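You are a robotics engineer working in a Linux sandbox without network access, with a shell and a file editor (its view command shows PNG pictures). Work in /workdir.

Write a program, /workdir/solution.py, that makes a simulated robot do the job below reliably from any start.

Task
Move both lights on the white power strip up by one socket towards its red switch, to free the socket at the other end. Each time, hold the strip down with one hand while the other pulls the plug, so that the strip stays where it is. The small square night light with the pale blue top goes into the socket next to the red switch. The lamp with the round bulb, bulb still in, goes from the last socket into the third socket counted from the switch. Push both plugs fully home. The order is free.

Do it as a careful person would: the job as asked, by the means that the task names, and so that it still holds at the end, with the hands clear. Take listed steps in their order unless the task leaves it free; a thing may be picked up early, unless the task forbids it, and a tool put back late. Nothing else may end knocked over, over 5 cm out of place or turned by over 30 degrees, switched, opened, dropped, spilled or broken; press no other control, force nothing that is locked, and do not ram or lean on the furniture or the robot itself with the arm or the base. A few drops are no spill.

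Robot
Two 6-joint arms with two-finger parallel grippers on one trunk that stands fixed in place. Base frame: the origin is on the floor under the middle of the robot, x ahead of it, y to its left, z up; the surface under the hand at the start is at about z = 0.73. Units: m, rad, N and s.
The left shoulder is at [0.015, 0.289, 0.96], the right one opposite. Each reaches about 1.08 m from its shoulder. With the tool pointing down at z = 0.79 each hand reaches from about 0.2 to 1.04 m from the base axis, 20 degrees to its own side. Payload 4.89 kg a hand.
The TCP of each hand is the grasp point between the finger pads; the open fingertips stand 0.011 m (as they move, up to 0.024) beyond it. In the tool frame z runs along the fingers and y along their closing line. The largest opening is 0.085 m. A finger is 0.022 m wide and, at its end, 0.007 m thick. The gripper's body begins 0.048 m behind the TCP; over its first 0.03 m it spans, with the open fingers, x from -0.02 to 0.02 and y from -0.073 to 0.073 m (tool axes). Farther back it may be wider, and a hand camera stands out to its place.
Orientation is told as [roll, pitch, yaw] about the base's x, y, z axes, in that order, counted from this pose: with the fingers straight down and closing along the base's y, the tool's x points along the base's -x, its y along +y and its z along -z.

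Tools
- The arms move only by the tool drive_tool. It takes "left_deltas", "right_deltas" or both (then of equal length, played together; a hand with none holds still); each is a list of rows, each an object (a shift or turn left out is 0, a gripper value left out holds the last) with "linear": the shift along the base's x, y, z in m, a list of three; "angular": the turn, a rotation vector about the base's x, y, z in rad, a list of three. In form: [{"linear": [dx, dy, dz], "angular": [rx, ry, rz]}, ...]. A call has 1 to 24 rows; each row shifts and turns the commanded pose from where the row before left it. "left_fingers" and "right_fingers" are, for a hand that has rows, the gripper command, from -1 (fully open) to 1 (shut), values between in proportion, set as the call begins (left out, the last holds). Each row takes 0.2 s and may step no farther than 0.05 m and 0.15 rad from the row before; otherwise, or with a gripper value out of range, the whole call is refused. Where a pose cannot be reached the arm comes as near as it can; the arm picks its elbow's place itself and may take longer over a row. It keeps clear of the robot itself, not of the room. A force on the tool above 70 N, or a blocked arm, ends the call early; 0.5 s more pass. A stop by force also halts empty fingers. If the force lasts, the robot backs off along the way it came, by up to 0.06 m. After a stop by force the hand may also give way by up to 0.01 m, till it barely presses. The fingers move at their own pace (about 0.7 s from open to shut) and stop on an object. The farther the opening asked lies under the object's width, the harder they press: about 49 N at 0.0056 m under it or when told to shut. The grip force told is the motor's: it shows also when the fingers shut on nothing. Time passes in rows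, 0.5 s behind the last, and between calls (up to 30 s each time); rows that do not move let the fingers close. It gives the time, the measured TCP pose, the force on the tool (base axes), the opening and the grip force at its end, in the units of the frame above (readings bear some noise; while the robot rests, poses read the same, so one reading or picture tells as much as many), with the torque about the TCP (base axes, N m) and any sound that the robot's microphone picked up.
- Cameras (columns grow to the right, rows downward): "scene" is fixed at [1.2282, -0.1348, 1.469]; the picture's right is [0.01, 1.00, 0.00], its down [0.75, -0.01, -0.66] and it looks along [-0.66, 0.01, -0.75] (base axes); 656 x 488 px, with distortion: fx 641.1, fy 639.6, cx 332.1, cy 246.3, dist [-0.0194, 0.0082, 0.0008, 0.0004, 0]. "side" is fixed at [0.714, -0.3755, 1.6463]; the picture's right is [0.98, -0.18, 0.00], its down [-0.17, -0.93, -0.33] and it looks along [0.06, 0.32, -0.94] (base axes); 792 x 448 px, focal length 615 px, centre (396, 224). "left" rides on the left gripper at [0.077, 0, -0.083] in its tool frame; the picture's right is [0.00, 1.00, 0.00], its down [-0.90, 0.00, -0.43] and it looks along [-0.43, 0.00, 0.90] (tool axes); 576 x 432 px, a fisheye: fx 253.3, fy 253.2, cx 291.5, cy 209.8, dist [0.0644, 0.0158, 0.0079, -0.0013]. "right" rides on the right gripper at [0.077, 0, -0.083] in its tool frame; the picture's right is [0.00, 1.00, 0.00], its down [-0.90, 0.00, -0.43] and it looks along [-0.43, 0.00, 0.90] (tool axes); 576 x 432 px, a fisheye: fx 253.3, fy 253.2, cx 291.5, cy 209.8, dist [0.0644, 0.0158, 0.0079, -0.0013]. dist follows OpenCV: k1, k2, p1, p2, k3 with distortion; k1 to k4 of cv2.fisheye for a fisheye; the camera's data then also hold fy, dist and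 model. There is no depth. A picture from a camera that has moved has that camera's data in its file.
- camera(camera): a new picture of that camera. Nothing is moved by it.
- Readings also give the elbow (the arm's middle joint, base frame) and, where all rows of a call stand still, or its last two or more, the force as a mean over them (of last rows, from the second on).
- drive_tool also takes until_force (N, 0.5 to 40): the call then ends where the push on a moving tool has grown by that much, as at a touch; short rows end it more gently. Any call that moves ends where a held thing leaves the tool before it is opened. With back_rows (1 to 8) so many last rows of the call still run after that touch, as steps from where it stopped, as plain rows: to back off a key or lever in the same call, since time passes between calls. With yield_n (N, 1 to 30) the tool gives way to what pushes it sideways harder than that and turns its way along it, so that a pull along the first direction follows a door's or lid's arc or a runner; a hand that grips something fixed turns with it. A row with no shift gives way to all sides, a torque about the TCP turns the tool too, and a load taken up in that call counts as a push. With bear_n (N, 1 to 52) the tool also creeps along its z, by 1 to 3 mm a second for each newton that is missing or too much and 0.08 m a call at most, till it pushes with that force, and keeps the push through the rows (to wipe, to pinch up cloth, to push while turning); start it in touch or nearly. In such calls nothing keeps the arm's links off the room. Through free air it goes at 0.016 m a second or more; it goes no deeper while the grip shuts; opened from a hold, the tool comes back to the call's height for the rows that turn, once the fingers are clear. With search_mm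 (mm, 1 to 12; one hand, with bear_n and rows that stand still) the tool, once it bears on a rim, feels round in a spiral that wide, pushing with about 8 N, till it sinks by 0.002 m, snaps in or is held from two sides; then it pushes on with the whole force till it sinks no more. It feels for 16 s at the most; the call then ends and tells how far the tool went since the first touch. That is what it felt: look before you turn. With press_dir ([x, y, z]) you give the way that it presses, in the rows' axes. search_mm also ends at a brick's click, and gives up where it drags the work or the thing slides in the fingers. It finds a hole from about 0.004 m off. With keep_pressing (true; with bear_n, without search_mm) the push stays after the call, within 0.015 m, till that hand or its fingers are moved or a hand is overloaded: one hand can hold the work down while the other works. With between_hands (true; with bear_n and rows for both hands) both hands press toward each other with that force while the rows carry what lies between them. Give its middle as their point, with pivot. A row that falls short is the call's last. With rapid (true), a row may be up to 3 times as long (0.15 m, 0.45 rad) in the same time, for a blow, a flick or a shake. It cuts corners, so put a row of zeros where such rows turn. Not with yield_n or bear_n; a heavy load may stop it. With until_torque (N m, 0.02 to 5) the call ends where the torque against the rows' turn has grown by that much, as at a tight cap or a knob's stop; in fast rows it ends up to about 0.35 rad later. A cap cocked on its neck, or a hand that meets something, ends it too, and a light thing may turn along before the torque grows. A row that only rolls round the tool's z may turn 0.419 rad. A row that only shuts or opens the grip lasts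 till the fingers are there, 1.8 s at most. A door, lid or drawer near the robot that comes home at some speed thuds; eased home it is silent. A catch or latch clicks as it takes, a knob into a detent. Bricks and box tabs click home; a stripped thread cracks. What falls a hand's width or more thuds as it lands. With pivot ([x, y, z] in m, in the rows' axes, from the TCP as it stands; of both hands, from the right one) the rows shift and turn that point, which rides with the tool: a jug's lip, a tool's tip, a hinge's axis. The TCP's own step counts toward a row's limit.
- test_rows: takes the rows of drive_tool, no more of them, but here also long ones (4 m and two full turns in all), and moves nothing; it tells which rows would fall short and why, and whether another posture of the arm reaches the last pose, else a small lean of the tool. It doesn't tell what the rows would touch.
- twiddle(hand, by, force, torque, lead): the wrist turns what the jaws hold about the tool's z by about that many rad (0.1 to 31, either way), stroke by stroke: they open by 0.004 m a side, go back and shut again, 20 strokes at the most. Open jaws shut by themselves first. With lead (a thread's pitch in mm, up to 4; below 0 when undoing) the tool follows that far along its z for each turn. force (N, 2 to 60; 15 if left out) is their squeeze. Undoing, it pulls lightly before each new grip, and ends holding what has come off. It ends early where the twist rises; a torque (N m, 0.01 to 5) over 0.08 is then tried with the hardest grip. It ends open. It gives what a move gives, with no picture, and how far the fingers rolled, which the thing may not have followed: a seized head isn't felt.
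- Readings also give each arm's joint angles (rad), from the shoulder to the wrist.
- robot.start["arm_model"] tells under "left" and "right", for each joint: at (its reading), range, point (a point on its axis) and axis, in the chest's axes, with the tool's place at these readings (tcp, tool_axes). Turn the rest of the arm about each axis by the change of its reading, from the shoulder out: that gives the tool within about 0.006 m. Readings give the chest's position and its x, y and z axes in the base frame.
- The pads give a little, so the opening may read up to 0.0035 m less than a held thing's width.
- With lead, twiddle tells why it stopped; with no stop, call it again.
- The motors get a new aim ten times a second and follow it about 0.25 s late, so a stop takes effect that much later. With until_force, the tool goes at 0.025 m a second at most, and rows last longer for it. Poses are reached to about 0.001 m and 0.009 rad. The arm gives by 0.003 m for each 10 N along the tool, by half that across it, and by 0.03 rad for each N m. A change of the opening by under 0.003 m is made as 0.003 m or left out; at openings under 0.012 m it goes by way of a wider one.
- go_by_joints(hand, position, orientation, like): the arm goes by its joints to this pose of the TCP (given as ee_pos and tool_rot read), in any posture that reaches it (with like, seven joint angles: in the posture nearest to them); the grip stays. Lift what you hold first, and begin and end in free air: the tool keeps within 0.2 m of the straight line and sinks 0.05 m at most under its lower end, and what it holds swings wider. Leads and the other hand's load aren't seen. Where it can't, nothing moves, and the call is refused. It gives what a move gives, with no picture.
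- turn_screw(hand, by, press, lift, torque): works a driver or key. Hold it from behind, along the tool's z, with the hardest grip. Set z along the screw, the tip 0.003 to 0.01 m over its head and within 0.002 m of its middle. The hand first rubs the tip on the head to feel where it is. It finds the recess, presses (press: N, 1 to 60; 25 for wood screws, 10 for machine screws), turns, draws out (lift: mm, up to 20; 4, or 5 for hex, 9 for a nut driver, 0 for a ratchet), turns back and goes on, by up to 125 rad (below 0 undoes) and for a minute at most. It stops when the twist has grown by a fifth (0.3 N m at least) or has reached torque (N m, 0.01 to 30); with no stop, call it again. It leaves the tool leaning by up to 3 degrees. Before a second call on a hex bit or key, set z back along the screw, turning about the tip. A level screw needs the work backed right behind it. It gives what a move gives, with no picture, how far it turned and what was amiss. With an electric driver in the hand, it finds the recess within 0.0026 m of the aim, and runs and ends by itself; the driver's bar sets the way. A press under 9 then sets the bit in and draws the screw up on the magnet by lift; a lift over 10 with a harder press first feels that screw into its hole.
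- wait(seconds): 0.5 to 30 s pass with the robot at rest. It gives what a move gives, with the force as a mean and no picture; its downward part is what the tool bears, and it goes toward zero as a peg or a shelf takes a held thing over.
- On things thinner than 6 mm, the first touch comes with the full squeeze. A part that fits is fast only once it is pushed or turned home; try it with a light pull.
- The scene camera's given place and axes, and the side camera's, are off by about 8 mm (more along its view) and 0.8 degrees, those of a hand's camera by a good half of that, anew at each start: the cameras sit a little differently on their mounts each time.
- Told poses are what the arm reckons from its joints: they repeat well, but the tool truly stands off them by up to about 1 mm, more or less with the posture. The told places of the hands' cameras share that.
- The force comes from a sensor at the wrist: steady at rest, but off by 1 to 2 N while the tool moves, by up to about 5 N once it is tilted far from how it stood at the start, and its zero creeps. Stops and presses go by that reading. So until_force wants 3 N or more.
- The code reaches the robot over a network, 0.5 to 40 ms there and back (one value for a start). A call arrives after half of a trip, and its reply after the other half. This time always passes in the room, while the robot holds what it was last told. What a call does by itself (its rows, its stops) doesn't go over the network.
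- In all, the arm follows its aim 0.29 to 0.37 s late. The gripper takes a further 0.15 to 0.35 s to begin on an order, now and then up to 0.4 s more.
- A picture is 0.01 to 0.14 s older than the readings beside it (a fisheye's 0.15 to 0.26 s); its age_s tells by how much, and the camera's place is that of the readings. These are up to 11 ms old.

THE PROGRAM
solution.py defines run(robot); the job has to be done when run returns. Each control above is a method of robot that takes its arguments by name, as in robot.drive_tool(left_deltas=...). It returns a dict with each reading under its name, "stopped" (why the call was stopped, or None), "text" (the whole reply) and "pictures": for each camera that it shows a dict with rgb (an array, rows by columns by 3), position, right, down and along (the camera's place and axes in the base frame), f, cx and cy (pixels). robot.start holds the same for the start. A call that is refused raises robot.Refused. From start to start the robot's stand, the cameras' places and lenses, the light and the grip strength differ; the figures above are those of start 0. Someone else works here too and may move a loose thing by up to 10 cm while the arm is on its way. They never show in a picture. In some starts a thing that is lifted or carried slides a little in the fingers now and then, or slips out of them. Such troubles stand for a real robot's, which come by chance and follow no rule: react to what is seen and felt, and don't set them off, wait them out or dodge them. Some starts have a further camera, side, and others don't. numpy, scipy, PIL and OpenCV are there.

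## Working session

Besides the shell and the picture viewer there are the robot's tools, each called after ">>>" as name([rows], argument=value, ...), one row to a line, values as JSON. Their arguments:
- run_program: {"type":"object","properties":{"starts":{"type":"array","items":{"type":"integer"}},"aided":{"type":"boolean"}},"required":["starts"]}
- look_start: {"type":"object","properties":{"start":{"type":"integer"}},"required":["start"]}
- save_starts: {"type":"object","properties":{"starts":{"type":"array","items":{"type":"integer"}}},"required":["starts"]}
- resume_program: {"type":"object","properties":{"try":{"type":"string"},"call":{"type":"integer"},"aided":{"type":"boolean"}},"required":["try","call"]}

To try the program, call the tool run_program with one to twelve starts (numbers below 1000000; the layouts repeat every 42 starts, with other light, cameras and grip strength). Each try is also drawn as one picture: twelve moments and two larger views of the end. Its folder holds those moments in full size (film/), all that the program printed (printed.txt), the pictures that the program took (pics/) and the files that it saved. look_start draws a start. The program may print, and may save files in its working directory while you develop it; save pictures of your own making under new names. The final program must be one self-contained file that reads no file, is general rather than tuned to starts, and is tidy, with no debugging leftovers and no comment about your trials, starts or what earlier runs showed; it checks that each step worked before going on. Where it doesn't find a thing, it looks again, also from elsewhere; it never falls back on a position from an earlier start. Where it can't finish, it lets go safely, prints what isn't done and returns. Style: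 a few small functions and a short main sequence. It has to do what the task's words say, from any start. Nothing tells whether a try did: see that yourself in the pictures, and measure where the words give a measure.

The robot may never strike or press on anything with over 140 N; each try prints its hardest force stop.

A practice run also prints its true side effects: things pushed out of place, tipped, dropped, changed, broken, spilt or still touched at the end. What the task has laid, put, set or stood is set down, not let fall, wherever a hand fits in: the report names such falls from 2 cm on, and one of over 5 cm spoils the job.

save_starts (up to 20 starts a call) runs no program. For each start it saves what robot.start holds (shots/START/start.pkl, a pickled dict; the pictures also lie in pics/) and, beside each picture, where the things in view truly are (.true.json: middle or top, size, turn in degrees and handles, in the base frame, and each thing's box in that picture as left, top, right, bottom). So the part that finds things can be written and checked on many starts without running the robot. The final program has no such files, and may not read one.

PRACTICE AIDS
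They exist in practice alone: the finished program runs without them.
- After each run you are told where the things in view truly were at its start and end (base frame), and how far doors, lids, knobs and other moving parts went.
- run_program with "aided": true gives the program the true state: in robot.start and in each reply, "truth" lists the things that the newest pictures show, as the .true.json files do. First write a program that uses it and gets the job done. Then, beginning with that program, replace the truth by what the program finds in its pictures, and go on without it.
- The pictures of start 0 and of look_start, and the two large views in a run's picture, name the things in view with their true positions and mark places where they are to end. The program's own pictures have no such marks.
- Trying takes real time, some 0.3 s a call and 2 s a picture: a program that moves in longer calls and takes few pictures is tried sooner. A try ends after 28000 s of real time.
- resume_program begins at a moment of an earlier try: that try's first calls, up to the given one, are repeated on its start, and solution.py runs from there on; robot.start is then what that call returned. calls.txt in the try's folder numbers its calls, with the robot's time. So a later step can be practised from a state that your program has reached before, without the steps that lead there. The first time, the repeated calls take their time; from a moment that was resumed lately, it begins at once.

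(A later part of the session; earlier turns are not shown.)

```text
truly, at the start (base frame, m): power strip middle [0.825, -0.13, 0.75], turned -90.0 degrees; plug-in night light middle [0.825, -0.13, 0.77], turned -90.0 degrees; first strip socket middle [0.825, -0.079, 0.733], slid to 0.0 (shut 0.0, open 0.0); plug-in lamp holder middle [0.825, -0.232, 0.783], turned -90.0 degrees; third strip socket middle [0.825, -0.181, 0.733], slid to 0.0 (shut 0.0, open 0.0); steel nail middle [0.408, -0.014, 0.835], turned -97.0 degrees; frosted plastic glass middle [0.548, 0.041, 0.763], turned -70.0 degrees; steel nail middle [0.385, -0.197, 0.835], turned -97.0 degrees; steel nail middle [0.403, -0.058, 0.835], turned -97.0 degrees; measuring tape hook middle [0.561, -0.019, 0.747], slid to -0.0 (shut 0.0, open 0.045); steel nail middle [0.391, -0.15, 0.835], turned -97.0 degrees; tape measure middle [0.601, -0.029, 0.747], turned -143.0 degrees; tape lock slider middle [0.569, -0.048, 0.747], slid to 0.0 (shut 0.0, open 0.007); yellow tape marker middle [0.609, -0.223, 0.73], turned -101.0 degrees; steel nail middle [0.395, -0.103, 0.835], turned -97.0 degrees; yellow tape marker middle [0.688, -0.335, 0.73], turned -173.0 degrees
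truly, at the end (base frame, m): power strip middle [0.824, -0.131, 0.75], turned -92.0 degrees; plug-in night light middle [0.826, -0.08, 0.77], turned -92.0 degrees; plug-in lamp holder middle [0.822, -0.182, 0.783], turned -92.0 degrees; led light bulb middle [0.822, -0.183, 0.857], turned -92.0 degrees; power strip switch middle [0.827, -0.034, 0.772], turned to 12.0 degrees (shut -12.0, open 12.0); fourth strip socket middle [0.82, -0.233, 0.733], slid to 0.0002 (shut 0.0, open 0.0); blue tape marker middle [0.758, -0.244, 0.73], turned -134.0 degrees; crumpled tissue middle [0.943, 0.105, 0.747], its own corners [[0.918, 0.05, 0.752], [0.909, 0.044, 0.759], [1.008, 0.075, 0.739], [1.004, 0.074, 0.734]], 28% lying open; second strip socket middle [0.824, -0.131, 0.733], slid to 0.0 (shut 0.0, open 0.0); plastic bowl middle [0.794, 0.226, 0.761], turned -90.0 degrees; deep plastic plate middle [0.962, 0.115, 0.746], turned -90.0 degrees; white tape marker middle [0.774, -0.325, 0.73], turned -104.0 degrees; yellow tape marker middle [0.897, -0.196, 0.73], turned -114.0 degrees; white tape marker middle [0.692, -0.309, 0.73], turned -99.0 degrees; yellow tape marker middle [0.688, -0.335, 0.73], turned -173.0 degrees; wrist strap middle [0.643, -0.1, 0.736]
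truly, parts that move: first strip socket slides from 0 (shut) to 0 (open) mm: 0 at the start, 0 to 0.1 on the way, 0.1 at the end; third strip socket slides from 0 (shut) to 0 (open) mm: 0 at the start, 0 to 0 on the way, 0 at the end; measuring tape hook slides from 0 (shut) to 45 (open) mm: -0 at the start, -0 to -0 on the way, -0 at the end; tape lock slider slides from 0 (shut) to 7 (open) mm: 0 at the start, 0 to 0 on the way, 0 at the end; power strip switch turns from -12 (shut) to 12 (open) degrees: 12 at the start, 12 to 12 on the way, 12 at the end; second strip socket slides from 0 (shut) to 0 (open) mm: 0 at the start, 0 to 0 on the way, 0 at the end; fourth strip socket slides from 0 (shut) to 0 (open) mm: 0.2 at the start, 0.2 to 0.2 on the way, 0.2 at the end
The night light is in socket 1 and is on.
The lamp is in socket 3 and is on.

start 987661: the program ran to its end; ended at 178 s after 155 calls; force stops 0; side effects: none; picture: runs/022_start987661/film.png
truly, at the start (base frame, m): power strip middle [0.825, -0.18, 0.75], turned -90.0 degrees; plug-in night light middle [0.825, -0.18, 0.77], turned -90.0 degrees; plug-in lamp holder middle [0.825, -0.282, 0.783], turned -90.0 degrees; frosted plastic glass middle [0.548, -0.009, 0.763], turned -70.0 degrees; plastic spoon middle [0.367, 0.154, 0.785], turned -149.0 degrees; steel nail middle [0.408, -0.064, 0.835], turned -97.0 degrees; large plastic mug middle [0.351, 0.16, 0.773], turned 120.0 degrees; measuring tape hook middle [0.561, -0.069, 0.747], slid to -0.0 (shut 0.0, open 0.045); steel nail middle [0.403, -0.108, 0.835], turned -97.0 degrees; yellow tape marker middle [0.61, -0.559, 0.73], turned -128.0 degrees; tape measure middle [0.601, -0.079, 0.747], turned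 -143.0 degrees; white tape marker middle [0.585, -0.579, 0.73], turned -152.0 degrees; tape lock slider middle [0.569, -0.098, 0.747], slid to 0.0 (shut 0.0, open 0.007); frosted plastic glass middle [0.65, 0.34, 0.763], turned 100.0 degrees; yellow tape marker middle [0.688, -0.385, 0.73], turned -173.0 degrees; plastic bowl middle [0.794, 0.176, 0.761], turned -90.0 degrees
truly, at the end (base frame, m): power strip middle [0.824, -0.181, 0.75], turned -91.0 degrees; plug-in night light middle [0.825, -0.13, 0.77], turned -90.0 degrees; plug-in lamp holder middle [0.824, -0.232, 0.783], turned -90.0 degrees; led light bulb middle [0.824, -0.23, 0.857], turned -90.0 degrees; power strip switch middle [0.825, -0.085, 0.772], turned to 12.0 degrees (shut -12.0, open 12.0); blue tape marker middle [0.758, -0.294, 0.73], turned -134.0 degrees; fourth strip socket middle [0.822, -0.283, 0.733], slid to 0.0 (shut 0.0, open 0.0); crumpled tissue middle [0.943, 0.055, 0.747], its own corners [[0.918, 0.0, 0.752], [0.909, -0.006, 0.759], [1.008, 0.025, 0.739], [1.004, 0.024, 0.734]], 28% lying open; plastic bowl middle [0.794, 0.176, 0.761], turned -90.0 degrees; deep plastic plate middle [0.962, 0.065, 0.746], turned -90.0 degrees; white tape marker middle [0.774, -0.375, 0.73], turned -104.0 degrees; yellow tape marker middle [0.897, -0.246, 0.73], turned -114.0 degrees; white tape marker middle [0.692, -0.359, 0.73], turned -99.0 degrees; yellow tape marker middle [0.688, -0.385, 0.73], turned -173.0 degrees; wrist strap middle [0.643, -0.15, 0.736]; green tape marker middle [0.802, -0.417, 0.73], turned -172.0 degrees
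truly, parts that move: measuring tape hook slides from 0 (shut) to 45 (open) mm: -0 at the start, -0 to -0 on the way, -0 at the end; tape lock slider slides from 0 (shut) to 7 (open) mm: 0 at the start, 0 to 0 on the way, 0 at the end; power strip switch turns from -12 (shut) to 12 (open) degrees: 12 at the start, 12 to 12 on the way, 12 at the end; second strip socket slides from 0 (shut) to 0 (open) mm: 0.1 at the start, 0.1 to 0.1 on the way, 0.1 at the end; third strip socket slides from 0 (shut) to 0 (open) mm: 0 at the start, 0 to 0 on the way, 0 at the end; first strip socket slides from 0 (shut) to 0 (open) mm: 0 at the start, 0 to 0.1 on the way, 0.1 at the end; fourth strip socket slides from 0 (shut) to 0 (open) mm: 0 at the start, 0 to 0 on the way, 0 at the end
The night light is in socket 1 and is on.
The lamp is in socket 3 and is on.
```

```bash
cd /workdir; ls runs/022_start20417/pics | head -60 | tr '\n' ' '; echo; for d in runs/021_* runs/022_*; do echo -n "$(basename $d):$(grep -c camera $d/calls.txt) "; done; echo; cat runs/02[12]_*/printed.txt | sort | uniq -c
python - <<'E'
import glob,os
from PIL import Image, ImageDraw
ds=sorted(glob.glob('runs/021_*'))+sorted(glob.glob('runs/022_*'))
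W,H=300,200
out=Image.new('RGB',(W*6,H*4))
for i,d in enumerate(ds):
    f=sorted(glob.glob(d+'/pics/*right*.png')+glob.glob(d+'/pics/*right*.jpg'))[-1]
    im=Image.open(f).convert('RGB').crop((170,0,470,200))
    ImageDraw.Draw(im).text((3,186),d.split('start')[1],fill=(255,0,255))
    out.paste(im,((i%6)*W,(i//6)*H))
os.makedirs('pics',exist_ok=True)
out.save('pics/final24.png')
E
cmp solution.py runs/022_start20417/solution.py && echo same
```

```text
000_left.json 000_left.png 000_right.json 000_right.png 000_scene.json 000_scene.png 000_side.json 000_side.png 002_scene.json 002_scene.png 005_right.json 005_right.png 009_right.json 009_right.png 012_right.json 012_right.png 016_right.json 016_right.png 018_scene.json 018_scene.png 025_right.json 025_right.png 031_right.json 031_right.png 062_right.json 062_right.png 071_right.json 071_right.png 075_right.json 075_right.png 085_right.json 085_right.png 104_right.json 104_right.png 110_right.json 110_right.png 115_right.json 115_right.png 142_right.json 142_right.png 151_right.json 151_right.png 154_right.json 154_right.png 176_right.json 176_right.png 
021_start137:20 021_start138:19 021_start139:19 021_start140:18 021_start141:20 021_start142:18 021_start143:19 021_start144:19 021_start145:18 021_start146:19 021_start147:19 021_start148:18 022_start118802:20 022_start20417:19 022_start254331:19 022_start309976:18 022_start471205:19 022_start533648:20 022_start610093:19 022_start702554:18 022_start73159:19 022_start815727:18 022_start904310:19 022_start987661:19 
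     24 The lamp is in socket 3 and is on.
     24 The night light is in socket 1 and is on.
same
```

View /workdir/pics/final24.png

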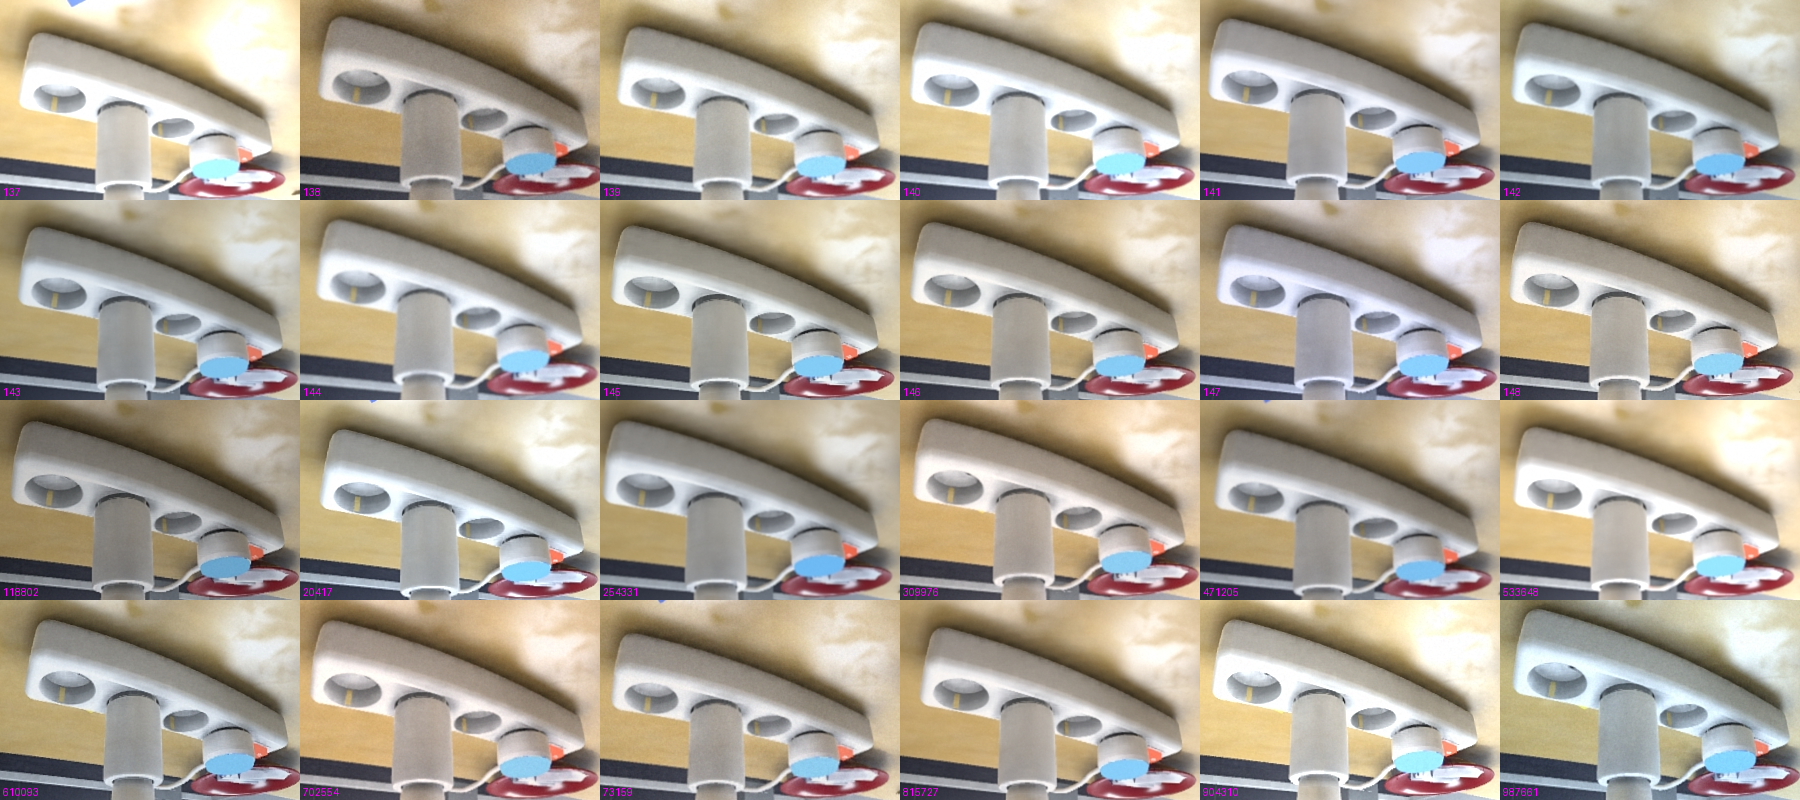

